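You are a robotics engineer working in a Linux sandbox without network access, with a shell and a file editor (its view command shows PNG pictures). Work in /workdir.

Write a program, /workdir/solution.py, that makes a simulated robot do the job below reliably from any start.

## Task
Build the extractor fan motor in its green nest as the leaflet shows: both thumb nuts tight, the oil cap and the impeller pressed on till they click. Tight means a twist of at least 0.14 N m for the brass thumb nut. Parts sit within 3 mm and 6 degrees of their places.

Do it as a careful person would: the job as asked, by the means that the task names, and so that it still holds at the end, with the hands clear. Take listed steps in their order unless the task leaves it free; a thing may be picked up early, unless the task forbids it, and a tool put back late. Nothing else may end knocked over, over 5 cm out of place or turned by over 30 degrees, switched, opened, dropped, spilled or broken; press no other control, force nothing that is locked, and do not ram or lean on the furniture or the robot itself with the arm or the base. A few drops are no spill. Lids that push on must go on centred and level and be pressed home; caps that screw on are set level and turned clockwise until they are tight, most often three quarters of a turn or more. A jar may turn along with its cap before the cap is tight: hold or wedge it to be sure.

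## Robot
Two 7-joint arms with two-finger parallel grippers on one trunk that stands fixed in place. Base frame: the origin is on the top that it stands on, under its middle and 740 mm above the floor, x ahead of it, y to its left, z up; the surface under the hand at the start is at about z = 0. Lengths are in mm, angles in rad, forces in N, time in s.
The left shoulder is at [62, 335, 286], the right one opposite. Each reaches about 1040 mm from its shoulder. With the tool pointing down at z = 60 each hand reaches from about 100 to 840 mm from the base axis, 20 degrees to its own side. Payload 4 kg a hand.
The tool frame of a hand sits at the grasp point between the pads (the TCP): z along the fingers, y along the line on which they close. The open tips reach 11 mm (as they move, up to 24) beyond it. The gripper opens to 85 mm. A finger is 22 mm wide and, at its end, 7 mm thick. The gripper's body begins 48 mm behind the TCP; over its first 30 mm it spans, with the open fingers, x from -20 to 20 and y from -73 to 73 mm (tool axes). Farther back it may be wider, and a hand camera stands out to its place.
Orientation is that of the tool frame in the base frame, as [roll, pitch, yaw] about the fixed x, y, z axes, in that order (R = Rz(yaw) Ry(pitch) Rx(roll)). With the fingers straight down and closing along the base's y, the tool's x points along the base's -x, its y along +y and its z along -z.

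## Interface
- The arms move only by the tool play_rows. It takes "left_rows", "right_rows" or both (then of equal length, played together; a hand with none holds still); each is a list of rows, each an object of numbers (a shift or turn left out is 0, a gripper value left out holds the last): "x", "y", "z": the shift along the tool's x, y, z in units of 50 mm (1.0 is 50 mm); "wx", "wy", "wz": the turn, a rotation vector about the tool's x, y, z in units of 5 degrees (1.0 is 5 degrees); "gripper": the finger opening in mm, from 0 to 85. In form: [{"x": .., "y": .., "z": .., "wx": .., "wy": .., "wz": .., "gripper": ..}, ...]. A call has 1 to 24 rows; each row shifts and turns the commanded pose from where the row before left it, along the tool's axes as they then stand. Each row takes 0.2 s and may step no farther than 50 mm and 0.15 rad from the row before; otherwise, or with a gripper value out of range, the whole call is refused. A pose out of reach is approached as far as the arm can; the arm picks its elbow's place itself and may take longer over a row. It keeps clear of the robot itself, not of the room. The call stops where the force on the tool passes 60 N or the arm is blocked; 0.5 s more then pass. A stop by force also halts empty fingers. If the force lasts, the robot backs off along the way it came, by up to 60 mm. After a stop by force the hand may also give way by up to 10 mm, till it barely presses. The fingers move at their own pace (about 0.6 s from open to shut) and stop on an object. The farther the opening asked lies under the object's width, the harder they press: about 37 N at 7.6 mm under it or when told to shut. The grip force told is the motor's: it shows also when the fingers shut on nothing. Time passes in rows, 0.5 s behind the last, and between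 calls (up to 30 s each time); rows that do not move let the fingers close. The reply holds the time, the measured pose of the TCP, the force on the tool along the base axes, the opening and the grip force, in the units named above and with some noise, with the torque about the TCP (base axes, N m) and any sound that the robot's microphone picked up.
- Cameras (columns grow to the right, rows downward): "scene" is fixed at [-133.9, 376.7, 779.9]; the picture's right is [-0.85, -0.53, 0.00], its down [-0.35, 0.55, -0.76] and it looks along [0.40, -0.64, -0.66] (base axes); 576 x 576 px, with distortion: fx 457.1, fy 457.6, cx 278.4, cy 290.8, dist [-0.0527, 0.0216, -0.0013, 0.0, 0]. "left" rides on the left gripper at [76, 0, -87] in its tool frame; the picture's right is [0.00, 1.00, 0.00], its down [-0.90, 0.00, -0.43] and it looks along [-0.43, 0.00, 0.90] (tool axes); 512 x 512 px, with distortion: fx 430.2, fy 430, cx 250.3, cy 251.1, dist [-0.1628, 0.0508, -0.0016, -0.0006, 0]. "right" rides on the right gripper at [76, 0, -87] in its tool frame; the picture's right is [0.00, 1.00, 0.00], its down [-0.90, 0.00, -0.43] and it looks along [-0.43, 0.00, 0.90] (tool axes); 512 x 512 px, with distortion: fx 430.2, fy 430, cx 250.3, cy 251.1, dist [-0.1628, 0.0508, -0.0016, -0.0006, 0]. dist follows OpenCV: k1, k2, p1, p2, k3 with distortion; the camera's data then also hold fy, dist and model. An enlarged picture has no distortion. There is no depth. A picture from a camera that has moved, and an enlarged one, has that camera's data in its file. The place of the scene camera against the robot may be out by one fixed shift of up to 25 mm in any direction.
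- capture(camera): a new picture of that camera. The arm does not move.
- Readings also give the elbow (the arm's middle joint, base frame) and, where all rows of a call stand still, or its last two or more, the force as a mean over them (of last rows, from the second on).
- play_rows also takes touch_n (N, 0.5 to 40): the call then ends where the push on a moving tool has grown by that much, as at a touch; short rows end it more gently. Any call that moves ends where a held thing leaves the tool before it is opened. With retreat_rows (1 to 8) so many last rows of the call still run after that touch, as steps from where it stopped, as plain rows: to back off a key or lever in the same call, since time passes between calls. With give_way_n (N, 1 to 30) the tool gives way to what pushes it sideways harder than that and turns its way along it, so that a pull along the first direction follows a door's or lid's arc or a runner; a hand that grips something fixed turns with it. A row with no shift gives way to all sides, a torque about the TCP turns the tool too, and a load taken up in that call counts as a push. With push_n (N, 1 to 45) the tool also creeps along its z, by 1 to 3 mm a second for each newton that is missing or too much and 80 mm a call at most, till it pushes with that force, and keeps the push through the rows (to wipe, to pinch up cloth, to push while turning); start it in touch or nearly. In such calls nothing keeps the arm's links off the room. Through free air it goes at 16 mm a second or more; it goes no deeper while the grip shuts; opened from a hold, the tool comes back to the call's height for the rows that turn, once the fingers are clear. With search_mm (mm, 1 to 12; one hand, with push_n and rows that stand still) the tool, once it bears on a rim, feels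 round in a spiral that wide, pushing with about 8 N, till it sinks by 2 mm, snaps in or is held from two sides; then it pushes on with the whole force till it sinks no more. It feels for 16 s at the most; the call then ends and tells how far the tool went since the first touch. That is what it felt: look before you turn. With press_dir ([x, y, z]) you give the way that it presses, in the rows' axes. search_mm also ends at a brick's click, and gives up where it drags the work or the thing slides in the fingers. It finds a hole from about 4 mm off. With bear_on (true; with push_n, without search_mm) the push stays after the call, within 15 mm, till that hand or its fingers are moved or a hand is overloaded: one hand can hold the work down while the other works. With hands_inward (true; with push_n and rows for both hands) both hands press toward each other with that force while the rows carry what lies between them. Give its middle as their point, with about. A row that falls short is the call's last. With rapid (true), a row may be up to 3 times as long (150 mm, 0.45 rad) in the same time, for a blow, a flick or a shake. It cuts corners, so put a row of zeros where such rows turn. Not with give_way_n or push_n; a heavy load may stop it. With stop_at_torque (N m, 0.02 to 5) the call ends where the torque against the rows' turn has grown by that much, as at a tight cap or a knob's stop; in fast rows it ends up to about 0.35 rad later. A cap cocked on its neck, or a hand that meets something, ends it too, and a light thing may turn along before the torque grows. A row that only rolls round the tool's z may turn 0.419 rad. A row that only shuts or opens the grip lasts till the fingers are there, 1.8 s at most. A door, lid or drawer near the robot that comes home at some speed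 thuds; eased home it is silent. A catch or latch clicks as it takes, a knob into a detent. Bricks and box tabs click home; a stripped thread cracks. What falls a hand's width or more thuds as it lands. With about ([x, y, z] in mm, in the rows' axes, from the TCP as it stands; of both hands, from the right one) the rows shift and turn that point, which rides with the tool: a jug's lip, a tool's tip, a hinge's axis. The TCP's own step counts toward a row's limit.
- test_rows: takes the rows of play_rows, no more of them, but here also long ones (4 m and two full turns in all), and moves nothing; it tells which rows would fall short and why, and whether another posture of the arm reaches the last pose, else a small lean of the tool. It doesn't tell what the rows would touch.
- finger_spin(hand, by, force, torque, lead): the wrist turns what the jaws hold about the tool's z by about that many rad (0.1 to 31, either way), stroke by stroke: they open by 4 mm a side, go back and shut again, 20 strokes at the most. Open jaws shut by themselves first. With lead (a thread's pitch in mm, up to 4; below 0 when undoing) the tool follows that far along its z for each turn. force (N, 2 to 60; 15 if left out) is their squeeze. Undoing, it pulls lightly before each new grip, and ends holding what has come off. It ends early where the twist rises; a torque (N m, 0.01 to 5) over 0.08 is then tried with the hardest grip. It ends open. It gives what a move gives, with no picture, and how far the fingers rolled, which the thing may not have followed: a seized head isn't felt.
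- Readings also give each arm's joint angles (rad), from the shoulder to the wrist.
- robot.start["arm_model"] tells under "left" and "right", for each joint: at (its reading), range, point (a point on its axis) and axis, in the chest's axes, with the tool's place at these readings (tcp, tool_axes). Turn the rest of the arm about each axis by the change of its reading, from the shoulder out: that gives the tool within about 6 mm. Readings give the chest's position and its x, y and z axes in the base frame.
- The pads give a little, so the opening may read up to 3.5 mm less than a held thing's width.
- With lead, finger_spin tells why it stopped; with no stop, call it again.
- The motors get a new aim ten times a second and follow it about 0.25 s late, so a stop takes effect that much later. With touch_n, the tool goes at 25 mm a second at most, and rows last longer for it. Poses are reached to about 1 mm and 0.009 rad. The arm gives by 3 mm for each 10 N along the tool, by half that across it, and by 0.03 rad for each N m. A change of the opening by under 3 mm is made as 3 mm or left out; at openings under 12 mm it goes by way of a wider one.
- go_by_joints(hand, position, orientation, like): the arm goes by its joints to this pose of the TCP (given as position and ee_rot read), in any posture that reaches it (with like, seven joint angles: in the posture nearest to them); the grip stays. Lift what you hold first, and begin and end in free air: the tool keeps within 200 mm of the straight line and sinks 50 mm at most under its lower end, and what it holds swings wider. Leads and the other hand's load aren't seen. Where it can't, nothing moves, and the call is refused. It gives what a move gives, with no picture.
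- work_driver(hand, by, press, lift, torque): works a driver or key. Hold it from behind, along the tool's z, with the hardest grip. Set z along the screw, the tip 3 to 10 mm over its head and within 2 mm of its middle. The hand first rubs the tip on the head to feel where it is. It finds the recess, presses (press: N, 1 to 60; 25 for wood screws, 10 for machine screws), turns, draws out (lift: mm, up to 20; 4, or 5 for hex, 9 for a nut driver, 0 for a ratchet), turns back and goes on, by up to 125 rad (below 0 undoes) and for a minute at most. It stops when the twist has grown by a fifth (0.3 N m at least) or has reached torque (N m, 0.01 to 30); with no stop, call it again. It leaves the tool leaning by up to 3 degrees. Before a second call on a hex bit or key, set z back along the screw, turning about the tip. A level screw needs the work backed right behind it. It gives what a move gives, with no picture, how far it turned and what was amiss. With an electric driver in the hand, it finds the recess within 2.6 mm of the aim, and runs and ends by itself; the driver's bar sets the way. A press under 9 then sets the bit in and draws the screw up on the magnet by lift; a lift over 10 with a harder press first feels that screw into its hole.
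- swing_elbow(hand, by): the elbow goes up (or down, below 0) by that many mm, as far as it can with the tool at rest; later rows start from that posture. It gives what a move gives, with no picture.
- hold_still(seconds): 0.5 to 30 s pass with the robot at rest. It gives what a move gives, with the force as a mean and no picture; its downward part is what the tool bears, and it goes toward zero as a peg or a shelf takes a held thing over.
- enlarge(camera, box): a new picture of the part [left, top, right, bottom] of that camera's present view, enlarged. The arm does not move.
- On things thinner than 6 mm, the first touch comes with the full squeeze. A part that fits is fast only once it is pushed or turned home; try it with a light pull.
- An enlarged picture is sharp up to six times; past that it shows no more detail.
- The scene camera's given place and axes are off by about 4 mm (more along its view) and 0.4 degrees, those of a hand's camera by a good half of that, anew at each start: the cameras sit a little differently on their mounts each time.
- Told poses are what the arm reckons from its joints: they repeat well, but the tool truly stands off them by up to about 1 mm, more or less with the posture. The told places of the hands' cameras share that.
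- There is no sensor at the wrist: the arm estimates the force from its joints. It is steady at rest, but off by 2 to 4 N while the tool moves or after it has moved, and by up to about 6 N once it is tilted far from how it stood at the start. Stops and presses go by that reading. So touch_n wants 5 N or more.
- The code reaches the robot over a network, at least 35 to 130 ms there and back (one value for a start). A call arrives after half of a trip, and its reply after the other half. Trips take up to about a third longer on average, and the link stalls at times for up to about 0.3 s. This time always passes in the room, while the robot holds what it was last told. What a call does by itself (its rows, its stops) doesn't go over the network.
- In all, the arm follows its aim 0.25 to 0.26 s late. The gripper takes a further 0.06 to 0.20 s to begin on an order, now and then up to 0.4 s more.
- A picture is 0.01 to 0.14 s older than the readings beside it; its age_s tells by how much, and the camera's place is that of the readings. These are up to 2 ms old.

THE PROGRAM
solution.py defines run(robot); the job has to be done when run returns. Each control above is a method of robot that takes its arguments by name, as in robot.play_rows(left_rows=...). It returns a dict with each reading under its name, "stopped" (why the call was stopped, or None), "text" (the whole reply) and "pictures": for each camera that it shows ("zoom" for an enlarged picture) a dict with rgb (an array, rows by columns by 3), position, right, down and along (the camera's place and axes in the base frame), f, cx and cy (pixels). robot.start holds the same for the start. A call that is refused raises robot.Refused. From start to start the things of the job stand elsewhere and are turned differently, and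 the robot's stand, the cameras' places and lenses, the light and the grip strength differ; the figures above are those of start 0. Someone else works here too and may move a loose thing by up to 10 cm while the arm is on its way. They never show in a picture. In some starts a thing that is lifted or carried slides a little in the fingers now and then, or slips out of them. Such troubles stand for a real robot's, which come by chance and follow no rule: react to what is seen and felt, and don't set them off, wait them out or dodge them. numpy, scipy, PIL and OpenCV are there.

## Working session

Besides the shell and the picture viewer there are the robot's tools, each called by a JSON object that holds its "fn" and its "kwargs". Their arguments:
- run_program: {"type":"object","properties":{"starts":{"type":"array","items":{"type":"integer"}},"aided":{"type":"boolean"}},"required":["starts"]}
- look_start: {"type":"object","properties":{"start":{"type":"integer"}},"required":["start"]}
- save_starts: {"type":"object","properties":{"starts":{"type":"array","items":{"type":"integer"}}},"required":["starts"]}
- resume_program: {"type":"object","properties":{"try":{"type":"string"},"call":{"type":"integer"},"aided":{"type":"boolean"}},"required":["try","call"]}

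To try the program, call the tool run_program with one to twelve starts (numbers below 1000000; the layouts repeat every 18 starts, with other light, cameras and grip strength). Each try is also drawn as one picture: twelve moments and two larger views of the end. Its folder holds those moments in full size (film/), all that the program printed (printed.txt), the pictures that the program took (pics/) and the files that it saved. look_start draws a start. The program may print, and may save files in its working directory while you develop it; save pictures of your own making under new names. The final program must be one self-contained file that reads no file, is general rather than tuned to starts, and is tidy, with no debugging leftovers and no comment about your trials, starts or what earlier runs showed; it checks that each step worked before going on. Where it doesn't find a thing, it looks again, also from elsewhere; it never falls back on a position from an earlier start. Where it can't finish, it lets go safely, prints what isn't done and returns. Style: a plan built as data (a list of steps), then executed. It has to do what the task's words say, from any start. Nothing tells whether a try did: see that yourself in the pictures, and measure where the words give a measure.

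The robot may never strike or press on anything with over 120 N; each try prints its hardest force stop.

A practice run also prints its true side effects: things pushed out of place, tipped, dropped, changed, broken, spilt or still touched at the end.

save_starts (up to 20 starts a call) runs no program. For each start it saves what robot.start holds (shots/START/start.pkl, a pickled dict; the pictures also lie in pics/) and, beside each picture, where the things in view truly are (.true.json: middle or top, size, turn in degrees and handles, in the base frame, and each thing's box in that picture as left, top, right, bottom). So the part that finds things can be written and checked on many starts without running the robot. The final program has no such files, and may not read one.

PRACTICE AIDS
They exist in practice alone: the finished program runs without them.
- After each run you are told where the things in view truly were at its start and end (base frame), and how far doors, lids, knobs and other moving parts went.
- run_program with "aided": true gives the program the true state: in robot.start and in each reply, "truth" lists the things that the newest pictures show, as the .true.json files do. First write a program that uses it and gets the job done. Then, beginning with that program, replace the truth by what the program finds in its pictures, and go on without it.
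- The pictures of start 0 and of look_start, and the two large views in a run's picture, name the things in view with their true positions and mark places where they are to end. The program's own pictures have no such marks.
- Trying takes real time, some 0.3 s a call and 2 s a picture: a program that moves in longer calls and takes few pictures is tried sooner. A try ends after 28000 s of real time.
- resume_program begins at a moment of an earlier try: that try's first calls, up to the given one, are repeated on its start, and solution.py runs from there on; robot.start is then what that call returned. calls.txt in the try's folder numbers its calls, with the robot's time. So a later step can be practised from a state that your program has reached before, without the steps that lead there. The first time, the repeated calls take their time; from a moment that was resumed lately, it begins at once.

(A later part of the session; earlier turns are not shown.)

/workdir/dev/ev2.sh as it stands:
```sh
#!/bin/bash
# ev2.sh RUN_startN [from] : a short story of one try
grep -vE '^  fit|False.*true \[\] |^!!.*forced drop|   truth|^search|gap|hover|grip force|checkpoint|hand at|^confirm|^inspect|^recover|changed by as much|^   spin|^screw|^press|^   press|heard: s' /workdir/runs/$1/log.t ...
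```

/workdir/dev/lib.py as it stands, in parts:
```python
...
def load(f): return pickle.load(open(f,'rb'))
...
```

{"fn": "run_program", "kwargs": {"starts": [136,141,114,200,201,202,203,204,205,206,207,209], "aided": true}}

```text
start 136: the program ran to its end; ended at 707 s after 437 calls; force stops 0; side effects: none; picture: runs/040_start136/film.png
truly, at the start (base frame, mm): studded bracket middle [206.0, -378.0, 36.0], turned -143.0 degrees; bronze bush middle [259.0, -567.0, 9.0], turned -14.0 degrees; stator core middle [438.0, -591.0, 8.0], turned 159.0 degrees; field coil middle [416.0, -360.0, 17.0], turned 121.0 degrees; small cage rotor middle [323.0, -365.0, 48.0], turned 5.0 degrees; shaft spacer middle [246.0, -618.0, 5.0], turned 117.0 degrees; bridge bracket middle [45.0, -639.0, 14.0], turned 118.0 degrees; bronze bush middle [210.0, -293.0, 9.0], turned -36.0 degrees; felt oil ring middle [97.0, -547.0, 4.0], turned -23.0 degrees; brass thumb nut middle [511.0, -716.0, 10.0], turned -89.0 degrees; brass thumb nut middle [210.0, -536.0, 10.0], turned 109.0 degrees; oil cap middle [222.0, -714.0, 10.0], turned 141.0 degrees; impeller middle [419.0, -710.0, 12.0], turned -105.0 degrees; small fan motor middle [511.0, -80.0, 60.0], turned -90.0 degrees; cabin fan leaflet middle [679.0, 55.0, 133.0], turned -90.0 degrees; motor shell middle [511.0, 35.0, 20.0], turned -90.0 degrees
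truly, at the end (base frame, mm): studded bracket middle [325.0, -555.0, 46.0], turned -90.0 degrees; stator core middle [338.0, -555.0, 44.0], turned -89.0 degrees; field coil middle [366.0, -555.0, 46.0], turned -89.0 degrees; small cage rotor middle [325.0, -555.0, 64.0], turned -4.0 degrees; bridge bracket middle [325.0, -555.0, 65.0], turned 91.0 degrees; brass thumb nut middle [325.0, -523.0, 81.0], turned 81.0 degrees; brass thumb nut middle [325.0, -587.0, 81.0], turned 52.0 degrees; oil cap middle [325.0, -555.0, 89.0], turned 139.0 degrees; impeller middle [325.0, -557.0, 111.0], turned -89.0 degrees; dished wire guard middle [355.0, 283.0, 27.0], turned -90.0 degrees; propeller hub middle [200.0, 195.0, 7.0], turned -90.0 degrees; vane rack middle [513.0, 255.0, 10.0], turned -90.0 degrees; steel clamp disc middle [200.0, 115.0, 6.0], turned -90.0 degrees; propeller vane middle [524.0, 180.0, 18.0], turned 0.0 degrees; rotor block middle [470.0, -505.0, 10.0], turned -90.0 degrees

start 141: the program ran to its end; ended at 826 s after 485 calls; force stops 0; side effects: none; picture: runs/040_start141/film.png
truly, at the start (base frame, mm): studded bracket middle [288.0, -51.0, 36.0], turned -7.0 degrees; bronze bush middle [153.0, 73.0, 9.0], turned 53.0 degrees; stator core middle [106.0, -156.0, 8.0], turned -172.0 degrees; field coil middle [405.0, 20.0, 17.0], turned 21.0 degrees; small cage rotor middle [214.0, -131.0, 48.0], turned 0.0 degrees; shaft spacer middle [258.0, -157.0, 5.0], turned 64.0 degrees; bridge bracket middle [125.0, -251.0, 14.0], turned -15.0 degrees; bronze bush middle [241.0, 104.0, 9.0], turned -82.0 degrees; felt oil ring middle [413.0, -144.0, 4.0], turned 159.0 degrees; brass thumb nut middle [350.0, -257.0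, 10.0], turned -142.0 degrees; brass thumb nut middle [368.0, -355.0, 10.0], turned 176.0 degrees; oil cap middle [212.0, -268.0, 10.0], turned -87.0 degrees; impeller middle [448.0, -238.0, 12.0], turned -37.0 degrees; rotor block middle [470.0, -105.0, 10.0], turned -90.0 degrees; extractor motor leaflet middle [645.0, -125.0, 133.0], turned -95.0 degrees; domed wire guard middle [355.0, 227.0, 30.0], turned -90.0 degrees
truly, at the end (base frame, mm): studded bracket middle [325.0, -154.0, 46.0], turned 90.0 degrees; stator core middle [337.0, -154.0, 44.0], turned -90.0 degrees; field coil middle [366.0, -154.0, 46.0], turned -90.0 degrees; small cage rotor middle [325.0, -154.0, 64.0], turned -44.0 degrees; shaft spacer middle [325.0, -155.0, 60.0], turned 44.0 degrees; bridge bracket middle [324.0, -154.0, 65.0], turned -90.0 degrees; bronze bush middle [325.0, -154.0, 22.0], turned -81.0 degrees; felt oil ring middle [325.0, -154.0, 91.0], turned 155.0 degrees; brass thumb nut middle [325.0, -186.0, 81.0], turned -174.0 degrees; brass thumb nut middle [325.0, -122.0, 81.0], turned -64.0 degrees; oil cap middle [325.0, -154.0, 88.0], turned 21.0 degrees; impeller middle [326.0, -155.0, 111.0], turned -17.0 degrees; domed wire guard middle [355.0, 227.0, 30.0], turned -90.0 degrees; push-on retainer middle [200.0, 291.0, 8.0], turned -90.0 degrees; push-on retainer middle [200.0, 244.0, 8.0], turned -90.0 degrees; push-on retainer middle [200.0, 338.0, 8.0], turned -90.0 degrees

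start 114: the program ran to its end; ended at 818 s after 508 calls; force stops 0; side effects: none; picture: runs/040_start114/film.png
truly, at the start (base frame, mm): studded bracket middle [283.0, -88.0, 36.0], turned 68.0 degrees; bronze bush middle [249.0, -376.0, 9.0], turned 117.0 degrees; stator core middle [371.0, -90.0, 8.0], turned -114.0 degrees; field coil middle [205.0, -224.0, 17.0], turned -121.0 degrees; small cage rotor middle [539.0, -158.0, 48.0], turned -35.0 degrees; shaft spacer middle [286.0, -292.0, 5.0], turned -177.0 degrees; bridge bracket middle [386.0, -208.0, 14.0], turned 40.0 degrees; bronze bush middle [120.0, -412.0, 9.0], turned 148.0 degrees; felt oil ring middle [479.0, -353.0, 4.0], turned -178.0 degrees; brass thumb nut middle [355.0, -448.0, 10.0], turned -178.0 degrees; brass thumb nut middle [555.0, -355.0, 10.0], turned -25.0 degrees; oil cap middle [151.0, -352.0, 10.0], turned 103.0 degrees; impeller middle [532.0, -440.0, 12.0], turned -167.0 degrees; domed wire guard middle [405.0, 77.0, 30.0], turned -90.0 degrees; centre cap middle [250.0, 20.0, 10.0], turned -90.0 degrees; push-on retainer middle [250.0, 94.0, 8.0], turned -90.0 degrees
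truly, at the end (base frame, mm): studded bracket middle [375.0, -305.0, 46.0], turned 90.0 degrees; stator core middle [388.0, -306.0, 44.0], turned -89.0 degrees; field coil middle [416.0, -305.0, 46.0], turned -89.0 degrees; small cage rotor middle [375.0, -306.0, 64.0], turned -59.0 degrees; bridge bracket middle [375.0, -306.0, 65.0], turned -90.0 degrees; brass thumb nut middle [375.0, -273.0, 81.0], turned -113.0 degrees; brass thumb nut middle [375.0, -337.0, 81.0], turned -82.0 degrees; oil cap middle [376.0, -306.0, 88.0], turned 57.0 degrees; impeller middle [374.0, -306.0, 111.0], turned -162.0 degrees; push-on retainer middle [250.0, 235.0, 8.0], turned -90.0 degrees; push-on retainer middle [250.0, 188.0, 8.0], turned -90.0 degrees; steel clamp disc middle [250.0, 365.0, 6.0], turned -90.0 degrees; push-on retainer middle [250.0, 141.0, 8.0], turned -90.0 degrees; propeller hub middle [250.0, 445.0, 7.0], turned -90.0 degrees; domed wire guard middle [405.0, 77.0, 30.0], turned -90.0 degrees; push-on retainer middle [250.0, 94.0, 8.0], turned -90.0 degrees

start 200: the program ran to its end; ended at 728 s after 453 calls; force stops 0; side effects: none; picture: runs/040_start200/film.png
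truly, at the start (base frame, mm): studded bracket middle [164.0, -342.0, 36.0], turned 17.0 degrees; bronze bush middle [258.0, -24.0, 9.0], turned 55.0 degrees; stator core middle [525.0, -30.0, 8.0], turned 154.0 degrees; field coil middle [156.0, 2.0, 17.0], turned 130.0 degrees; small cage rotor middle [340.0, -33.0, 48.0], turned -31.0 degrees; shaft spacer middle [243.0, -130.0, 5.0], turned -16.0 degrees; bridge bracket middle [315.0, -346.0, 14.0], turned -112.0 degrees; bronze bush middle [583.0, -233.0, 9.0], turned -19.0 degrees; felt oil ring middle [351.0, -110.0, 4.0], turned -131.0 degrees; brass thumb nut middle [237.0, -345.0, 10.0], turned -162.0 degrees; brass thumb nut middle [294.0, -183.0, 10.0], turned -109.0 degrees; oil cap middle [183.0, -153.0, 10.0], turned -19.0 degrees; impeller middle [442.0, -369.0, 12.0], turned 85.0 degrees; rotor block middle [520.0, -155.0, 10.0], turned -90.0 degrees; domed wire guard middle [405.0, 177.0, 30.0], turned -90.0 degrees; centre cap middle [250.0, 120.0, 10.0], turned -90.0 degrees
truly, at the end (base frame, mm): studded bracket middle [375.0, -205.0, 46.0], turned 91.0 degrees; bronze bush middle [375.0, -204.0, 78.0], turned 44.0 degrees; stator core middle [388.0, -204.0, 44.0], turned -89.0 degrees; field coil middle [417.0, -203.0, 46.0], turned -89.0 degrees; small cage rotor middle [375.0, -204.0, 64.0], turned -60.0 degrees; shaft spacer middle [375.0, -204.0, 60.0], turned -45.0 degrees; bridge bracket middle [375.0, -204.0, 65.0], turned -89.0 degrees; felt oil ring middle [375.0, -204.0, 91.0], turned 154.0 degrees; brass thumb nut middle [375.0, -173.0, 81.0], turned -84.0 degrees; brass thumb nut middle [375.0, -237.0, 81.0], turned -103.0 degrees; oil cap middle [375.0, -204.0, 89.0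], turned -22.0 degrees; impeller middle [374.0, -203.0, 111.0], turned 127.0 degrees; push-on retainer middle [250.0, 288.0, 8.0], turned -90.0 degrees; push-on retainer middle [250.0, 241.0, 8.0], turned -90.0 degrees; domed wire guard middle [405.0, 177.0, 30.0], turned -90.0 degrees; push-on retainer middle [250.0, 335.0, 8.0], turned -90.0 degrees

start 201: the program ran to its end; ended at 747 s after 454 calls; force stops 0; side effects: none; picture: runs/040_start201/film.png
truly, at the start (base frame, mm): bronze bush middle [271.0, -252.0, 9.0], turned 53.0 degrees; stator core middle [302.0, -47.0, 8.0], turned 164.0 degrees; field coil middle [155.0, -247.0, 17.0], turned 86.0 degrees; small cage rotor middle [541.0, 29.0, 48.0], turned -87.0 degrees; shaft spacer middle [494.0, -209.0, 5.0], turned 97.0 degrees; bridge bracket middle [162.0, -390.0, 14.0], turned -10.0 degrees; bronze bush middle [514.0, -242.0, 9.0], turned 93.0 degrees; felt oil ring middle [411.0, -372.0, 4.0], turned -12.0 degrees; brass thumb nut middle [187.0, -330.0, 10.0], turned -97.0 degrees; brass thumb nut middle [330.0, -267.0, 10.0], turned -113.0 degrees; oil cap middle [363.0, -335.0, 10.0], turned 156.0 degrees; impeller middle [505.0, -324.0, 12.0], turned -149.0 degrees; yellow duster middle [521.0, -778.0, 21.0], its own corners [[612.0, -693.0, 1.0], [528.0, -757.0, 2.0], [584.0, -899.0, 1.0], [413.0, -735.0, 1.0]], 25% lying open; domed wire guard middle [405.0, 177.0, 30.0], turned -90.0 degrees; rotor block middle [520.0, -155.0, 10.0], turned -90.0 degrees; extractor motor leaflet middle [714.0, -173.0, 133.0], turned -90.0 degrees
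truly, at the end (base frame, mm): studded bracket middle [375.0, -205.0, 46.0], turned -90.0 degrees; stator core middle [388.0, -205.0, 44.0], turned -90.0 degrees; field coil middle [417.0, -205.0, 46.0], turned -90.0 degrees; small cage rotor middle [375.0, -205.0, 64.0], turned -94.0 degrees; shaft spacer middle [375.0, -205.0, 60.0], turned 26.0 degrees; bridge bracket middle [376.0, -205.0, 65.0], turned 90.0 degrees; bronze bush middle [376.0, -205.0, 78.0], turned 74.0 degrees; brass thumb nut middle [375.0, -173.0, 81.0], turned -74.0 degrees; brass thumb nut middle [375.0, -237.0, 81.0], turned -90.0 degrees; oil cap middle [376.0, -205.0, 89.0], turned -141.0 degrees; impeller middle [374.0, -205.0, 111.0], turned -161.0 degrees; domed wire guard middle [405.0, 177.0, 30.0], turned -90.0 degrees; small fan motor middle [561.0, 270.0, 60.0], turned -90.0 degrees

start 202: the program ran to its end; ended at 809 s after 477 calls; force stops 0; side effects: none; picture: runs/040_start202/film.png
truly, at the start (base frame, mm): studded bracket middle [176.0, -299.0, 36.0], turned -156.0 degrees; bronze bush middle [482.0, -21.0, 9.0], turned 23.0 degrees; stator core middle [288.0, -29.0, 8.0], turned -89.0 degrees; field coil middle [367.0, -66.0, 17.0], turned 111.0 degrees; small cage rotor middle [557.0, -214.0, 48.0], turned 93.0 degrees; shaft spacer middle [251.0, -342.0, 5.0], turned -25.0 degrees; bridge bracket middle [366.0, -287.0, 14.0], turned 170.0 degrees; bronze bush middle [288.0, -213.0, 9.0], turned 102.0 degrees; felt oil ring middle [468.0, -185.0, 4.0], turned -24.0 degrees; brass thumb nut middle [228.0, -393.0, 10.0], turned 129.0 degrees; brass thumb nut middle [533.0, -267.0, 10.0], turned -124.0 degrees; oil cap middle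 [314.0, -360.0, 10.0], turned 88.0 degrees; impeller middle [501.0, -355.0, 12.0], turned -176.0 degrees; rotor block middle [520.0, -155.0, 10.0], turned -90.0 degrees; extractor motor leaflet middle [713.0, -178.0, 133.0], turned -91.0 degrees; domed wire guard middle [405.0, 177.0, 30.0], turned -90.0 degrees
truly, at the end (base frame, mm): studded bracket middle [375.0, -205.0, 46.0], turned -90.0 degrees; bronze bush middle [375.0, -205.0, 78.0], turned 36.0 degrees; stator core middle [387.0, -205.0, 44.0], turned -89.0 degrees; field coil middle [415.0, -204.0, 46.0], turned -89.0 degrees; small cage rotor middle [375.0, -205.0, 64.0], turned 76.0 degrees; bridge bracket middle [375.0, -205.0, 65.0], turned -89.0 degrees; felt oil ring middle [375.0, -205.0, 91.0], turned -30.0 degrees; brass thumb nut middle [375.0, -173.0, 81.0], turned 176.0 degrees; brass thumb nut middle [375.0, -237.0, 81.0], turned -90.0 degrees; oil cap middle [375.0, -205.0, 89.0], turned 150.0 degrees; impeller middle [373.0, -205.0, 111.0], turned -161.0 degrees; domed wire guard middle [405.0, 177.0, 30.0], turned -90.0 degrees; push-on retainer middle [250.0, 194.0, 8.0], turned -90.0 degrees; centre cap middle [250.0, 120.0, 10.0], turned -90.0 degrees; small fan motor middle [561.0, 270.0, 60.0], turned -90.0 degrees

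start 203: the program ran to its end; ended at 800 s after 500 calls; force stops 0; side effects: none; picture: runs/040_start203/film.png
truly, at the start (base frame, mm): studded bracket middle [277.0, -209.0, 36.0], turned 66.0 degrees; bronze bush middle [485.0, -297.0, 9.0], turned 93.0 degrees; stator core middle [201.0, -428.0, 8.0], turned -131.0 degrees; field coil middle [355.0, -246.0, 17.0], turned 9.0 degrees; small cage rotor middle [340.0, -510.0, 48.0], turned -70.0 degrees; shaft spacer middle [417.0, -277.0, 5.0], turned -59.0 degrees; bridge bracket middle [332.0, -569.0, 14.0], turned 10.0 degrees; bronze bush middle [286.0, -350.0, 9.0], turned -16.0 degrees; felt oil ring middle [189.0, -577.0, 4.0], turned -129.0 degrees; brass thumb nut middle [465.0, -482.0, 10.0], turned -21.0 degrees; brass thumb nut middle [100.0, -572.0, 10.0], turned 144.0 degrees; oil cap middle [107.0, -470.0, 10.0], turned 80.0 degrees; impeller middle [513.0, -495.0, 12.0], turned -91.0 degrees; small fan motor middle [561.0, 70.0, 60.0], turned -90.0 degrees; chrome trim ring middle [565.0, -40.0, 5.0], turned -90.0 degrees; domed wire guard middle [405.0, -23.0, 30.0], turned -90.0 degrees
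truly, at the end (base frame, mm): studded bracket middle [375.0, -405.0, 46.0], turned 90.0 degrees; stator core middle [387.0, -405.0, 44.0], turned -90.0 degrees; field coil middle [415.0, -406.0, 46.0], turned -90.0 degrees; small cage rotor middle [375.0, -405.0, 64.0], turned -38.0 degrees; bridge bracket middle [375.0, -405.0, 65.0], turned -90.0 degrees; brass thumb nut middle [375.0, -373.0, 81.0], turned 154.0 degrees; brass thumb nut middle [375.0, -437.0, 81.0], turned 113.0 degrees; oil cap middle [375.0, -405.0, 89.0], turned -153.0 degrees; impeller middle [375.0, -407.0, 111.0], turned -89.0 degrees; steel clamp disc middle [250.0, 265.0, 6.0], turned -90.0 degrees; propeller hub middle [250.0, 345.0, 7.0], turned -90.0 degrees; push-on retainer middle [250.0, 135.0, 8.0], turned -90.0 degrees; dished wire guard middle [405.0, 433.0, 27.0], turned -90.0 degrees; push-on retainer middle [250.0, 88.0, 8.0], turned -90.0 degrees

start 204: the program ran to its end; ended at 982 s after 552 calls; force stops 0; side effects: none; picture: runs/040_start204/film.png
truly, at the start (base frame, mm): studded bracket middle [283.0, -88.0, 36.0], turned 68.0 degrees; bronze bush middle [249.0, -376.0, 9.0], turned 117.0 degrees; stator core middle [371.0, -90.0, 8.0], turned -114.0 degrees; field coil middle [205.0, -224.0, 17.0], turned -121.0 degrees; small cage rotor middle [539.0, -158.0, 48.0], turned -35.0 degrees; shaft spacer middle [286.0, -292.0, 5.0], turned -177.0 degrees; bridge bracket middle [386.0, -208.0, 14.0], turned 40.0 degrees; bronze bush middle [120.0, -412.0, 9.0], turned 148.0 degrees; felt oil ring middle [479.0, -353.0, 4.0], turned -178.0 degrees; brass thumb nut middle [355.0, -448.0, 10.0], turned -178.0 degrees; brass thumb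 nut middle [555.0, -355.0, 10.0], turned -25.0 degrees; oil cap middle [151.0, -352.0, 10.0], turned 103.0 degrees; impeller middle [532.0, -440.0, 12.0], turned -167.0 degrees; chrome trim ring middle [565.0, 60.0, 5.0], turned -90.0 degrees; domed wire guard middle [405.0, 77.0, 30.0], turned -90.0 degrees; rotor block middle [520.0, -255.0, 10.0], turned -90.0 degrees
truly, at the end (base frame, mm): studded bracket middle [375.0, -305.0, 46.0], turned 90.0 degrees; stator core middle [387.0, -305.0, 44.0], turned -89.0 degrees; field coil middle [416.0, -304.0, 46.0], turned -89.0 degrees; small cage rotor middle [375.0, -305.0, 64.0], turned -51.0 degrees; bridge bracket middle [375.0, -305.0, 65.0], turned -89.0 degrees; brass thumb nut middle [375.0, -337.0, 81.0], turned 75.0 degrees; brass thumb nut middle [375.0, -273.0, 81.0], turned 67.0 degrees; oil cap middle [376.0, -305.0, 88.0], turned -177.0 degrees; impeller middle [374.0, -306.0, 111.0], turned -161.0 degrees; domed wire guard middle [405.0, 77.0, 30.0], turned -90.0 degrees

start 205: the program ran to its end; ended at 960 s after 528 calls; force stops 0; side effects: none; picture: runs/040_start205/film.png
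truly, at the start (base frame, mm): studded bracket middle [247.0, -34.0, 36.0], turned -174.0 degrees; bronze bush middle [154.0, -278.0, 9.0], turned 55.0 degrees; stator core middle [342.0, -164.0, 8.0], turned 44.0 degrees; field coil middle [359.0, -73.0, 17.0], turned 4.0 degrees; small cage rotor middle [245.0, -122.0, 48.0], turned 62.0 degrees; shaft spacer middle [499.0, -304.0, 5.0], turned 114.0 degrees; bridge bracket middle [239.0, -442.0, 14.0], turned 102.0 degrees; bronze bush middle [193.0, -218.0, 9.0], turned -35.0 degrees; felt oil ring middle [462.0, -159.0, 4.0], turned -58.0 degrees; brass thumb nut middle [547.0, -315.0, 10.0], turned -12.0 degrees; brass thumb nut middle [302.0, -293.0, 10.0], turned -37.0 degrees; oil cap middle [112.0, -452.0, 10.0], turned 178.0 degrees; impeller middle [450.0, -473.0, 12.0], turned 6.0 degrees; chrome trim ring middle [565.0, 60.0, 5.0], turned -90.0 degrees; rotor block middle [520.0, -255.0, 10.0], turned -90.0 degrees; domed wire guard middle [405.0, 77.0, 30.0], turned -90.0 degrees
truly, at the end (base frame, mm): studded bracket middle [375.0, -305.0, 46.0], turned -89.0 degrees; stator core middle [388.0, -305.0, 44.0], turned -89.0 degrees; field coil middle [416.0, -304.0, 46.0], turned -89.0 degrees; small cage rotor middle [375.0, -305.0, 64.0], turned 16.0 degrees; shaft spacer middle [375.0, -305.0, 60.0], turned 82.0 degrees; bridge bracket middle [375.0, -305.0, 65.0], turned 91.0 degrees; felt oil ring middle [375.0, -305.0, 91.0], turned -88.0 degrees; brass thumb nut middle [375.0, -337.0, 81.0], turned -65.0 degrees; brass thumb nut middle [375.0, -273.0, 81.0], turned 19.0 degrees; oil cap middle [375.0, -305.0, 89.0], turned -66.0 degrees; impeller middle [376.0, -303.0, 111.0], turned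 55.0 degrees; steel clamp disc middle [250.0, 365.0, 6.0], turned -90.0 degrees; propeller hub middle [250.0, 445.0, 7.0], turned -90.0 degrees; domed wire guard middle [405.0, 77.0, 30.0], turned -90.0 degrees

start 206: the program ran to its end; ended at 662 s after 417 calls; force stops 0; side effects: none; picture: runs/040_start206/film.png
truly, at the start (base frame, mm): studded bracket middle [230.0, 25.0, 36.0], turned 94.0 degrees; bronze bush middle [161.0, -101.0, 9.0], turned 169.0 degrees; stator core middle [98.0, -189.0, 8.0], turned -111.0 degrees; field coil middle [460.0, 52.0, 17.0], turned 6.0 degrees; small cage rotor middle [426.0, -12.0, 48.0], turned 71.0 degrees; shaft spacer middle [343.0, 18.0, 5.0], turned -3.0 degrees; bridge bracket middle [203.0, -225.0, 14.0], turned -92.0 degrees; bronze bush middle [311.0, -305.0, 9.0], turned -105.0 degrees; felt oil ring middle [490.0, -347.0, 4.0], turned 140.0 degrees; brass thumb nut middle [226.0, -141.0, 10.0], turned -94.0 degrees; brass thumb nut middle [307.0, -44.0, 10.0], turned 76.0 degrees; oil cap middle [265.0, -185.0, 10.0], turned -88.0 degrees; impeller middle [482.0, -231.0, 12.0], turned -93.0 degrees; extractor motor leaflet middle [652.0, -128.0, 133.0], turned -91.0 degrees; rotor block middle [470.0, -105.0, 10.0], turned -90.0 degrees; yellow duster middle [471.0, -728.0, 21.0], its own corners [[562.0, -643.0, 1.0], [478.0, -707.0, 2.0], [534.0, -849.0, 1.0], [363.0, -685.0, 1.0]], 25% lying open
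truly, at the end (base frame, mm): studded bracket middle [325.0, -155.0, 46.0], turned 90.0 degrees; stator core middle [338.0, -155.0, 44.0], turned -90.0 degrees; field coil middle [366.0, -154.0, 46.0], turned -90.0 degrees; small cage rotor middle [325.0, -155.0, 64.0], turned 41.0 degrees; shaft spacer middle [325.0, -155.0, 60.0], turned -16.0 degrees; bridge bracket middle [325.0, -155.0, 65.0], turned -90.0 degrees; brass thumb nut middle [325.0, -187.0, 81.0], turned -106.0 degrees; brass thumb nut middle [325.0, -123.0, 81.0], turned 33.0 degrees; oil cap middle [325.0, -155.0, 88.0], turned -5.0 degrees; impeller middle [325.0, -156.0, 111.0], turned -89.0 degrees; domed wire guard middle [355.0, 227.0, 30.0], turned -90.0 degrees; centre cap middle [200.0, 170.0, 10.0], turned -90.0 degrees; chrome trim ring middle [515.0, 210.0, 5.0], turned -90.0 degrees; yellow duster middle [471.0, -728.0, 21.0], its own corners [[562.0, -643.0, 1.0], [478.0, -707.0, 2.0], [534.0, -849.0, 1.0], [363.0, -685.0, 1.0]], 25% lying open

start 207: the program ran to its end; ended at 784 s after 467 calls; force stops 0; side effects: none; picture: runs/040_start207/film.png
truly, at the start (base frame, mm): studded bracket middle [73.0, -241.0, 36.0], turned -173.0 degrees; bronze bush middle [430.0, -21.0, 9.0], turned 151.0 degrees; stator core middle [297.0, 2.0, 8.0], turned 95.0 degrees; field coil middle [381.0, 86.0, 17.0], turned 115.0 degrees; small cage rotor middle [254.0, -253.0, 48.0], turned 0.0 degrees; shaft spacer middle [310.0, -315.0, 5.0], turned -59.0 degrees; bridge bracket middle [184.0, -72.0, 14.0], turned -46.0 degrees; bronze bush middle [396.0, -286.0, 9.0], turned -142.0 degrees; felt oil ring middle [374.0, -27.0, 4.0], turned 75.0 degrees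; brass thumb nut middle [146.0, -261.0, 10.0], turned 1.0 degrees; brass thumb nut middle [352.0, -338.0, 10.0], turned -139.0 degrees; oil cap middle [220.0, -330.0, 10.0], turned 4.0 degrees; impeller middle [480.0, -250.0, 12.0], turned -102.0 degrees; yellow duster middle [471.0, -728.0, 21.0], its own corners [[562.0, -643.0, 1.0], [478.0, -707.0, 2.0], [534.0, -849.0, 1.0], [363.0, -685.0, 1.0]], 25% lying open; extractor motor leaflet middle [660.0, -140.0, 133.0], turned -93.0 degrees; rotor block middle [470.0, -105.0, 10.0], turned -90.0 degrees
truly, at the end (base frame, mm): studded bracket middle [325.0, -155.0, 46.0], turned 90.0 degrees; bronze bush middle [325.0, -155.0, 78.0], turned 150.0 degrees; stator core middle [338.0, -156.0, 44.0], turned -90.0 degrees; field coil middle [366.0, -156.0, 46.0], turned -91.0 degrees; small cage rotor middle [325.0, -155.0, 64.0], turned -15.0 degrees; bridge bracket middle [325.0, -156.0, 65.0], turned -90.0 degrees; bronze bush middle [325.0, -155.0, 22.0], turned -80.0 degrees; felt oil ring middle [325.0, -155.0, 91.0], turned 30.0 degrees; brass thumb nut middle [325.0, -123.0, 81.0], turned -15.0 degrees; brass thumb nut middle [325.0, -187.0, 81.0], turned -114.0 degrees; oil cap middle [325.0, -156.0, 89.0], turned 71.0 degrees; impeller middle [325.0, -157.0, 111.0], turned -89.0 degrees; domed wire guard middle [355.0, 227.0, 30.0], turned -90.0 degrees; centre cap middle [200.0, 170.0, 10.0], turned -90.0 degrees; small fan motor middle [511.0, 320.0, 60.0], turned -90.0 degrees; chrome trim ring middle [515.0, 210.0, 5.0], turned -90.0 degrees

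start 209: the program ran to its end; ended at 1294 s after 709 calls; force stops 0; side effects: none; picture: runs/040_start209/film.png
truly, at the start (base frame, mm): studded bracket middle [94.0, -226.0, 36.0], turned -51.0 degrees; bronze bush middle [435.0, -236.0, 9.0], turned 114.0 degrees; stator core middle [214.0, -188.0, 8.0], turned -20.0 degrees; field coil middle [327.0, -126.0, 17.0], turned 96.0 degrees; small cage rotor middle [501.0, -551.0, 48.0], turned 34.0 degrees; shaft spacer middle [380.0, -213.0, 5.0], turned -120.0 degrees; bridge bracket middle [178.0, -314.0, 14.0], turned -177.0 degrees; felt oil ring middle [255.0, -316.0, 4.0], turned -36.0 degrees; brass thumb nut middle [257.0, -450.0, 10.0], turned 50.0 degrees; brass thumb nut middle [376.0, -559.0, 10.0], turned 26.0 degrees; oil cap middle [311.0, -192.0, 10.0], turned -68.0 degrees; impeller middle [479.0, -436.0, 12.0], turned -71.0 degrees; domed wire guard middle [355.0, 27.0, 30.0], turned -90.0 degrees; chrome trim ring middle [515.0, 10.0, 5.0], turned -90.0 degrees; extractor motor leaflet middle [659.0, -359.0, 133.0], turned -93.0 degrees; centre cap middle [200.0, -30.0, 10.0], turned -90.0 degrees
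truly, at the end (base frame, mm): studded bracket middle [325.0, -355.0, 46.0], turned -90.0 degrees; bronze bush middle [325.0, -355.0, 22.0], turned 41.0 degrees; stator core middle [337.0, -355.0, 44.0], turned -90.0 degrees; field coil middle [365.0, -355.0, 46.0], turned -90.0 degrees; small cage rotor middle [325.0, -355.0, 64.0], turned 55.0 degrees; shaft spacer middle [325.0, -355.0, 60.0], turned -130.0 degrees; bridge bracket middle [325.0, -355.0, 65.0], turned -90.0 degrees; brass thumb nut middle [325.0, -323.0, 81.0], turned 104.0 degrees; brass thumb nut middle [325.0, -387.0, 81.0], turned -35.0 degrees; oil cap middle [325.0, -355.0, 89.0], turned -32.0 degrees; impeller middle [325.0, -356.0, 111.0], turned -89.0 degrees; push-on retainer middle [200.0, 185.0, 8.0], turned -90.0 degrees; push-on retainer middle [200.0, 138.0, 8.0], turned -90.0 degrees; motor shell middle [511.0, 235.0, 20.0], turned -90.0 degrees; push-on retainer middle [200.0, 91.0, 8.0], turned -90.0 degrees; domed wire guard middle [355.0, 27.0, 30.0], turned -90.0 degrees
```

```bash
cd /workdir; cat dev/ev.sh; dev/ev.sh 040 | cut -c1-170
```

```text
#!/bin/bash
# ev.sh RUN : the events of each start of a run
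for d in /workdir/runs/$1_start*; do echo "== ${d##*_}: $(grep 'grip force' $d/log.txt | tail -1) $(grep -o '\[[0-9]*s\]' $d/log.txt | tail -1)"; grep -E '^!!|truth|hand at|in place|update: new \[|Error|heard: [^s]' $d/log.txt | uniq | cut -c1-${2:-170} | awk '!s[$0]++'; done
== start114:    grip force 35.8 [1091s]
  update: new [('shaft spacer', [286.0, -293.0, 6.0], 0)] gone ['thumb nut'] missing ['thumb nut']
  update: new [] gone [] missing ['thumb nut']
!! The motor is built.
== start136:    grip force 29.9 [925s]
!! The motor is built.
== start141:    grip force 43.9 [1069s]
!! spacer: the fingers did not close on the shaft spacer as they should
   hand at [ 257.5 -158.1   67. ]
  update: new [('shaft spacer', [166.0, -202.0, 5.0], 0)] gone [] missing []
   truth {('shaft spacer', 168.0, -202.0, 5.0, 0)}
!! The motor is built.
== start200:    grip force 36.6 [928s]
!! The motor is built.
== start201:    grip force 31.3 [1007s]
!! The motor is built.
== start202:    grip force 32.6 [1050s]
!! field coil: the left arm was stopped: stopped in row 5 (left hand): the held thing left the tool; the commanded pose is now the measured one
   hand at [370.5 -65.6  72.8]
  update: new [('field coil', [367.0, -67.0, 17.0], 0)] gone [] missing []
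   truth {('field coil', 367.0, -67.0, 17.0, 0)}
!! The motor is built.
== start203:    grip force 35.1 [998s]
!! spacer: the shaft spacer is no longer where it was
   hand at [ 417.5 -276.8   76.3]
  update: new [('shaft spacer', [499.0, -227.0, 5.0], 0)] gone [] missing ['thumb nut']
   truth {('shaft spacer', 500.0, -228.0, 5.0, 0)}
  update: new [] gone [] missing ['thumb nut']
!! The motor is built.
== start204:    grip force 39.3 [1212s]
!! field coil: the right arm was stopped: stopped in row 14 (right hand): the held thing left the tool; the commanded pose is now the measured one
   hand at [ 276.4 -142.6   76.7]
  update: new [('field coil', [291.0, -150.0, 17.0], 0)] gone [] missing []
   truth {('field coil', 290.0, -151.0, 17.0, 0)}
!! upper bush: the right arm was stopped: stopped in row 24 (right hand): the held thing left the tool; the commanded pose is now the measured one
   hand at [ 306.3 -156.8   65.2]
  update: new [('bronze bush', [287.0, -130.0, 8.0], 177)] gone [] missing []
   truth {('bronze bush', 375.0, -306.0, 22.0, 0), ('bronze bush', 286.0, -130.0, 9.0, 180)}
!! The motor is built.
== start205:    grip force 43.6 [1183s]
!! field coil: the field coil is no longer where it was
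   hand at [361.1 -74.6  95.4]
  update: new [('field coil', [281.0, -65.0, 17.0], 0)] gone [] missing []
   truth {('field coil', 279.0, -69.0, 17.0, 0)}
!! second thumb nut: the left arm was stopped: stopped in row 6 (left hand): the held thing left the tool; the commanded pose is now the measured one
   hand at [ 309.7 -287.9  129. ]
  update: new [('thumb nut', [306.0, -290.0, 9.0], 0)] gone [] missing []
   truth {('brass thumb nut', 375.0, -337.0, 81.0, 0), ('brass thumb nut', 303.0, -293.0, 10.0, 0)}
!! oil cap: the right arm was stopped: stopped in row 16 (right hand): the held thing left the tool; the commanded pose is now the measured one
   hand at [ 322.7 -461.2   62.6]
  update: new [('oil cap', [317.0, -454.0, 9.0], 0)] gone [] missing []
   truth {('oil cap', 315.0, -455.0, 10.0, 0)}
!! The motor is built.
== start206:    grip force 29.3 [916s]
!! The motor is built.
== start207:    grip force 28.5 [994s]
!! The motor is built.
== start209:    grip force 31.1 [1514s]
!! studded bracket: the right arm was stopped: stopped in row 20 (right hand): the held thing left the tool; the commanded pose is now the measured one
   hand at [ 314.1 -355.9   92.2]
  update: new [('bronze bush', [218.0, -551.0, 8.0], 0), ('shaft spacer', [380.0, -210.0, 5.0], 0), ('stator core', [205.0, -209.0, 8.0], 0)] gone [] missing ['studded br
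   truth {('studded bracket', 334.0, -348.0, 22.0, 100), ('bridge bracket', 178.0, -314.0, 14.0, 0)}
!! lower bush: the fingers did not close on the bronze bush as they should
   hand at [ 435.2 -233.7   75.6]
  update: new [('thumb nut', [375.0, -556.0, 10.0], 0), ('bronze bush', [409.0, -282.0, 9.0], 0)] gone ['thumb nut'] missing []
   truth {('bronze bush', 409.0, -285.0, 9.0, 0)}
  update: new [('felt ring', [564.0, -439.0, 9.0], 91)] gone [] missing []
  update: new [('felt ring', [581.0, -146.0, 15.0], 91)] gone [] missing []
!! The motor is built.
```

```bash
cd /workdir; dev/ev2.sh 040_start209 1 200 | grep -v "^ OK\|^insert\|rose to" | head -60
```

```text
prepare [0s]
 calibrate left 0.96 [-0.19 -0.78 1.42]
 calibrate right 0.96 [ 1.24 1.21 -1.98]
 update: new gone [] missing ['stator core', 'bronze bush', 'shaft spacer']
pick studded bracket at [ 91. -223. 36.] tilt 0 right lean 35 w 13.9 open 25.9 [139s]
lay_down [158s]
 t=100.6 row 20 (right hand): the held thing left the tool
!! studded bracket: the right arm was stopped: stopped in row 20 (right hand): the held thing left the tool; the commanded pose is now the measured one
 update: new [('bronze bush', [218, -551, 8], 0), ('shaft spacer', [380, -210, 5], 0), ('stator core', [205, -209, 8], 0)] gone [] missing ['studded bracket']
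 id01 False [([271, -340, 18], 86, 0.25)] true [([334, -348, 22], 100, -81), ([178, -314, 14], 0, -177)] 23s
 id03 True [([335, -346, 23], 100, 0.64)] true [([334, -348, 22], 100, -81)] 34s
pick studded bracket at [ 335. -346. 23.] tilt 100 right lean 55 w 79.8 open 85 [297s]
lay_down [309s]
 id04 True [([443, -137, 37], 0, 0.59)] true [([444, -141, 36], 0, 22)] 24s
pick studded bracket at [ 443. -137. 37.] tilt 0 right lean 0 w 17.9 open 29.9 [355s]
 id05 True [([220, -552, 9], 1, 0.76)] true [([218, -552, 9], 0, -3)] 7s
pick bronze bush at [ 436. -233. 9.] tilt 0 right lean 0 w 17.9 open 29.9 [410s]
!! lower bush: the fingers did not close on the bronze bush as they should
 update: new [('thumb nut', [375, -556, 10], 0), ('bronze bush', [409, -282, 9], 0)] gone ['thumb nut'] missing []
 id06 True [([409, -283, 10], 1, 0.73)] true [([409, -285, 9], 0, 115)] 13s
pick bronze bush at [ 409. -283. 10.] tilt 1 right lean 0 w 17.9 open 29.9 [458s]
 id07 True [([212, -185, 9], 0, 0.61)] true [([214, -188, 8], 0, -20)] 16s
pick stator core at [ 212. -185. 9.] tilt 0 right lean 18 w 40 open 52 [524s]
pick field coil at [ 324. -123. 16.] tilt 0 right lean 0 w 40.1 open 52.1 [566s]
pick rotor at [ 502. -549. 47.] tilt 0 right lean 0 w 6 open 18 [610s]
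 id08 True [([378, -210, 5], 1, 0.75)] true [([380, -213, 5], 0, -120)] 7s
pick shaft spacer at [ 378. -210. 5.] tilt 1 right lean 0 w 12 open 24 [659s]
 id09 True [([177, -311, 13], 0, 0.73)] true [([178, -314, 14], 0, -177)] 16s
pick bridge bracket at [ 177. -311. 13.] tilt 0 left lean 18 w 23.6 open 35.6 [731s]
 id10 True [([258, -449, 11], 1, 0.72)] true [([257, -450, 10], 0, 50)] 16s
 id11 True [([377, -558, 11], 0, 0.77)] true [([376, -559, 10], 0, 26)] 8s
pick thumb nut at [ 377. -558. 11.] tilt 0 right lean 0 w 20 open 32 [839s]
pick thumb nut at [ 258. -449. 11.] tilt 1 right lean 18 w 20 open 32 [1036s]
lay_down [1048s]
pick thumb nut at [ 300. -500. 10.] tilt 0 right lean 0 w 20 open 32 [1056s]
pick bronze bush at [ 220. -552. 9.] tilt 1 right lean 0 w 17.9 open 29.9 [1219s]
 update: new [('felt ring', [564, -439, 9], 91)] gone [] missing []
 update: new [('felt ring', [581, -146, 15], 91)] gone [] missing []
 id18 True [([255, -313, 5], 1, 0.7)] true [([255, -316, 4], 0, -36)] 8s
pick felt ring at [ 255. -313. 5.] tilt 1 right lean 35 w 17.6 open 29.6 [1376s]
lay_down [1386s]
pick felt ring at [ 400. -200. 5.] tilt 0 right lean 0 w 17.6 open 29.6 [1393s]
pick oil cap at [ 309. -189. 9.] tilt 0 right lean 0 w 24.8 open 36.8 [1422s]
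pick impeller at [ 480. -432. 11.] tilt 0 right lean 0 w 18 open 30 [1455s]
!! The motor is built.
```

```bash
cd /workdir; cat dev/t31.py; cat src/30_vision.py; python3 - <<'E'
import pickle, cv2, numpy as np
ims=[cv2.resize(pickle.load(open(f'/workdir/runs/040_start209/sv{k}.pkl','rb'))['rgb'],(400,400),interpolation=cv2.INTER_AREA) for k in (4,5,6,7,8,9,12,13)]
cv2.imwrite('/tmp/sv.png',np.vstack([np.hstack(ims[:4]),np.hstack(ims[4:])])[:,:,::-1])
E
```

```text
from lib import *
for s in map(int,sys.argv[1:]):
    t=time.time(); b=Builder(Mock(s)); b.bench.update(survey(s)); print(s,[c for c in compare(b.bench,s)],[p[:2].round().tolist() for p in b.bench.oddities(b.bench.nest.middle,False)],f'{time.time()-t:.0f}s',flush=True)
# ---------------------------------------------------------------- seeing

class View:
    """One picture with its camera. covers lists the (shape, pose) pairs that stand in the way."""

    def __init__(self, picture, mount=Pose(), covers=()):
        u, _, v = np.linalg.svd(np.column_stack([picture[k] for k in ('right', 'down', 'along')]))
        self.camera = Pose(picture['position'], u @ v) @ mount
        self.f, self.centre = picture['f'], np.array([picture['cx'], picture['cy']])
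        self.rgb, self.covers = picture['rgb'], list(covers)
        self.size = np.array(self.rgb.shape[1::-1])

    @cached_property
    def light(self):
        return cv2.GaussianBlur(np.log(self.rgb.astype(np.float32) + 20), (0, 0), 0.8)

    @cached_property
    def sharp(self):
        """Where the picture has sharp edges, which shadows and grain have not."""
        detail = self.light - cv2.GaussianBlur(self.light, (0, 0), 2.5)
        lines = np.linalg.norm(cv2.GaussianBlur(edge_field(detail), (0, 0), 1.5), axis=2) > 0.2
        _, patches, sizes, _ = cv2.connectedComponentsWithStats(lines.astype(np.uint8))
        return cv2.dilate((lines & (sizes[patches, cv2.CC_STAT_AREA] > 30)).astype(np.uint8), disc(2))

    @cached_property
    def bare(self):
        """Where the picture may show the bare table."""
        off = self.light - np.median(self.light[::4, ::4][self.sharp[::4, ::4] == 0], axis=0)
        return (self.sharp == 0) & (np.ptp(off, axis=2) < 0.13) & (off[..., 1] > -0.7)

    def project(self, points):
        local = (points - self.camera.p) @ self.camera.R
        return self.centre + self.f * local[..., :2] / np.maximum(local[..., 2:], 1)

    def shows(self, points, border=4):
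        pixels = self.project(points)
        return ((pixels > border) & (pixels < self.size - 1 - border)).all(-1)

    def ground(self, pixel, z=0.0):
        """Where the ray through a pixel meets the height z."""
        ray = self.camera.R @ np.append((np.asarray(pixel) - self.centre) / self.f, 1)
        return self.camera.p + ray * (z - self.camera.p[2]) / min(ray[2], -1e-3)

    def pixel_size(self, point):
        return (point - self.camera.p) @ self.camera.R[:, 2] / self.f

    def visible(self, bodies, covers=()):
        """The edge points of some (shape, pose) pairs that the picture should show, and their directions."""
        points, directions = [], []
        for shape, pose in bodies:
            samples = shape.samples(pose.inverse()(self.camera.p))
            points.append(pose(samples[:, :3]))
            directions.append(samples[:, 3:] @ pose.R.T)
        points, directions = np.vstack(points), np.vstack(directions)
        keep = np.flatnonzero(self.shows(points))
        for shape, pose in [*bodies, *((shape.cover, pose) for shape, pose in [*covers, *self.covers])]:
            local = pose.inverse()
            inside = local(points[keep])
            keep = keep[~shape.hides(inside, local(self.camera.p)) & ~shape.holds(inside)]
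        return points[keep], directions[keep]

    def unexplained(self, bodies):
        """An image that is 0 along the edges of the bodies and 1 elsewhere."""
        image = np.ones(self.rgb.shape[:2], np.float32)
        for point in self.visible(bodies)[0] if bodies else ():
            pixel = np.round(self.project(point)).astype(int).tolist()
            cv2.circle(image, pixel, round(1.2 / self.pixel_size(point)), 0, -1)
        return image

    def silhouette(self, shape, pose):
        """A mask of the picture's part that the shape's solids take up."""
        mask = np.zeros(self.rgb.shape[:2], np.uint8)
        for points in shape.lumps:
            cv2.fillConvexPoly(mask, cv2.convexHull(np.round(self.project(pose(points))).astype(np.int32)), 1)
        return mask

    def colour(self, shape, pose):
        """A thing's colour against the bare table around it; None if it does not stand on bare table."""
        inside, size = self.silhouette(shape, pose), self.pixel_size(pose.p)
        left, top, width, height = cv2.boundingRect(inside)
        rim = int(25 / size)
        near = np.s_[max(0, top - rim):top + height + rim, max(0, left - rim):left + width + rim]
        inside, light = inside[near], self.light[near]
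        away = cv2.distanceTransform(1 - inside, cv2.DIST_L2, 3) * size
        own, ring = cv2.erode(inside, disc(1)) > 0, (away > 5) & (away < 25)
        around = ring & self.bare[near]
        if own.sum() < 10 or around.sum() <= 0.25 * ring.sum():
            return None
        return np.median(light[own], axis=0) - np.median(light[around], axis=0)

    def normals(self, points, directions):
        pixels = self.project(points)
        along = unit(self.project(points + 0.1 * directions) - pixels)
        return pixels, np.column_stack([-along[:, 1], along[:, 0]])

    def nearest_edges(self, points, directions, reach):
        """For each model point: how far across (px) the picture's edge lies, how sure that is, and the normal."""
        pixels, normals = self.normals(points, directions)
        along = normals[:, ::-1] * [1, -1]
        steps = np.arange(-int(2.5 * reach + 3), int(2.5 * reach + 3) + 1.0)
        strips = []
        for k in (-2, 0, 2):
            grid = (pixels[:, None] + steps[:, None] * normals[:, None] + k * along[:, None]).astype(np.float32)
            strips.append(cv2.remap(self.light, grid, None, cv2.INTER_LINEAR, borderMode=cv2.BORDER_REPLICATE))
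        profile = sum(strips) / 3
        slope = np.linalg.norm(profile[:, 2:] - profile[:, :-2], axis=2)
        lengthwise = np.linalg.norm(strips[2] - strips[0], axis=2)[:, 2:-2] / 2
        before, here, after = slope[:, :-2], slope[:, 1:-1], slope[:, 2:]
        peak = (here > before) & (here >= after)
        where = steps[2:-2] + peak * 0.5 * (before - after) / np.where(peak, before - 2 * here + after, 1)
        strength = here ** 2 / (here ** 2 + 0.06 ** 2 + (3 * lengthwise) ** 2)
        weight = peak * strength * np.exp(-where ** 2 / (2 * reach ** 2))
        total = weight.sum(1)
        return (weight * where).sum(1) / (total + 1e-9), weight.max(1), normals

    def lock(self, points, directions, span):
        """The shift in the picture (px, up to span mm) that best lays the model's edges on the picture's."""
        size = self.pixel_size(points.mean(0))
        shrink = max(1.0, 0.3 / size)
        light = cv2.resize(self.light, None, fx=1 / shrink, fy=1 / shrink, interpolation=cv2.INTER_AREA)
        field = cv2.GaussianBlur(edge_field(light), (0, 0), 0.8)
        pixels, normals = self.normals(points, directions)
        pixels = (pixels + 0.5) / shrink - 0.5
        r = int(span / size / shrink) + 1
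        field = cv2.copyMakeBorder(field, r, r + 2, r, r + 2, cv2.BORDER_CONSTANT)
        pattern = np.zeros((light.shape[0] + 2, light.shape[1] + 2, 2), np.float32)
        i, j = np.round(pixels).astype(int).T
        np.add.at(pattern, (j, i), doubled(normals))
        scores = cv2.matchTemplate(field, pattern, cv2.TM_CCORR)
        return (np.array(cv2.minMaxLoc(scores)[3]) - r) * shrink


def disc(radius):
    return cv2.getStructuringElement(cv2.MORPH_ELLIPSE, (2 * radius + 1, 2 * radius + 1))


def doubled(normals):
    """Directions as vectors of twice their angle, so that opposite ones are alike."""
    x, y = normals[..., 0], normals[..., 1]
    return np.stack([x * x - y * y, 2 * x * y], -1)


def edge_field(light):
    """Per pixel: the doubled direction of the edge there, of length 0 (none) to 1 (clear)."""
    dx, dy = (cv2.Sobel(light, cv2.CV_32F, *order, scale=0.25) for order in ((1, 0), (0, 1)))
    xx, yy, xy = (dx * dx).sum(2), (dy * dy).sum(2), (dx * dy).sum(2)
    return np.dstack([xx - yy, 2 * xy]) / (xx + yy + 0.07 ** 2)[..., None]


@dataclass
class Fit:
    pose: Pose
    score: float
    points: int = 0

    @property
    def evidence(self):
        """Grows with the edges that are found, and shrinks with those that are not."""
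        return (self.score - 0.3) * self.points


def best(fits):
    return max(fits, key=lambda found: found.score)


def fit(bodies, pose, views, slack, tilt, spin, covers=(), span=0.0, pivot=None, rough=False):
    """Lays a model on the edges in the views, starting from pose and kept near it.

    bodies is a shape, or (shape, pose) pairs that move as one. slack (mm along the base axes),
    tilt and spin (rad) tell how far off the start may be; span (mm) first searches that far sideways,
    and a rough start is first drawn to edges farther off.
    The score is the share of the model's edges that the pictures show.
    """
    bodies = [(bodies, Pose())] if isinstance(bodies, Shape) else bodies
    pivot = bodies[0][0].middle if pivot is None else np.array(pivot, float)
    stiffness = np.diag(1 / np.array([*np.broadcast_to(slack, 3), tilt, tilt, spin], float) ** 2)
    start = pose

    def edges():
        found = [(v, *v.visible([(s, pose @ p) for s, p in bodies], covers)) for v in views]
        local = pose.inverse()
        return [(v, local(points), directions @ pose.R) for v, points, directions in found if len(points) > 15]

    def step(rows):
        moved = np.append(pose(pivot) - start(pivot), turn_of(pose.R @ start.R.T))
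        matrix, pull = stiffness.copy(), -stiffness @ moved
        for view, points, normals, offsets, weights in rows:
            local = (points - view.camera.p) @ view.camera.R
            across = np.column_stack([normals, -(normals * local[:, :2]).sum(1) / local[:, 2]])
            across = across @ view.camera.R.T * view.f / local[:, 2:]
            jacobian = np.hstack([across, np.cross(points - pose(pivot), across)])
            matrix += jacobian.T @ (jacobian * weights[:, None])
            pull += jacobian.T @ (weights * offsets)
        change = np.linalg.solve(matrix, pull)
        R = turn(change[3:]) @ pose.R
        return Pose(pose(pivot) + change[:3] - R @ pivot, R)

    seen = edges()
    if not seen:
        return Fit(pose, 0.0)
    if span:
        marks = [(view, points.mean(0), view.lock(pose(points), directions @ pose.R.T, span))
                 for view, points, directions in seen]
        for _ in range(3):
            pose = step([(view, np.tile(pose(mark), (2, 1)), np.eye(2),
                          shift + view.project(start(mark)) - view.project(pose(mark)), np.ones(2))
                         for view, mark, shift in marks])
    for reaches in [(12, 12, 9, 9, 6, 6)] * rough + [(4, 4, 3, 3, 2), (2, 1.5, 1.5, 1, 1, 1)]:
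        seen = edges()
        for reach in reaches:
            rows = []
            for view, points, directions in seen:
                wide = max(1.0, reach * min(1.0, 0.25 / view.pixel_size(pose(pivot))))
                offsets, sure, normals = view.nearest_edges(pose(points), directions @ pose.R.T, wide)
                weights = sure / (sure + 0.3) * min(1, 250 / len(points)) / (0.5 + wide ** 2)
                rows.append((view, pose(points), normals, offsets, weights))
            pose = step(rows)
    sure = [view.nearest_edges(pose(points), directions @ pose.R.T, 1.3)[1] for view, points, directions in seen]
    return Fit(pose, float(np.concatenate(sure).mean()), sum(map(len, sure))) if sure else Fit(pose, 0.0)
```

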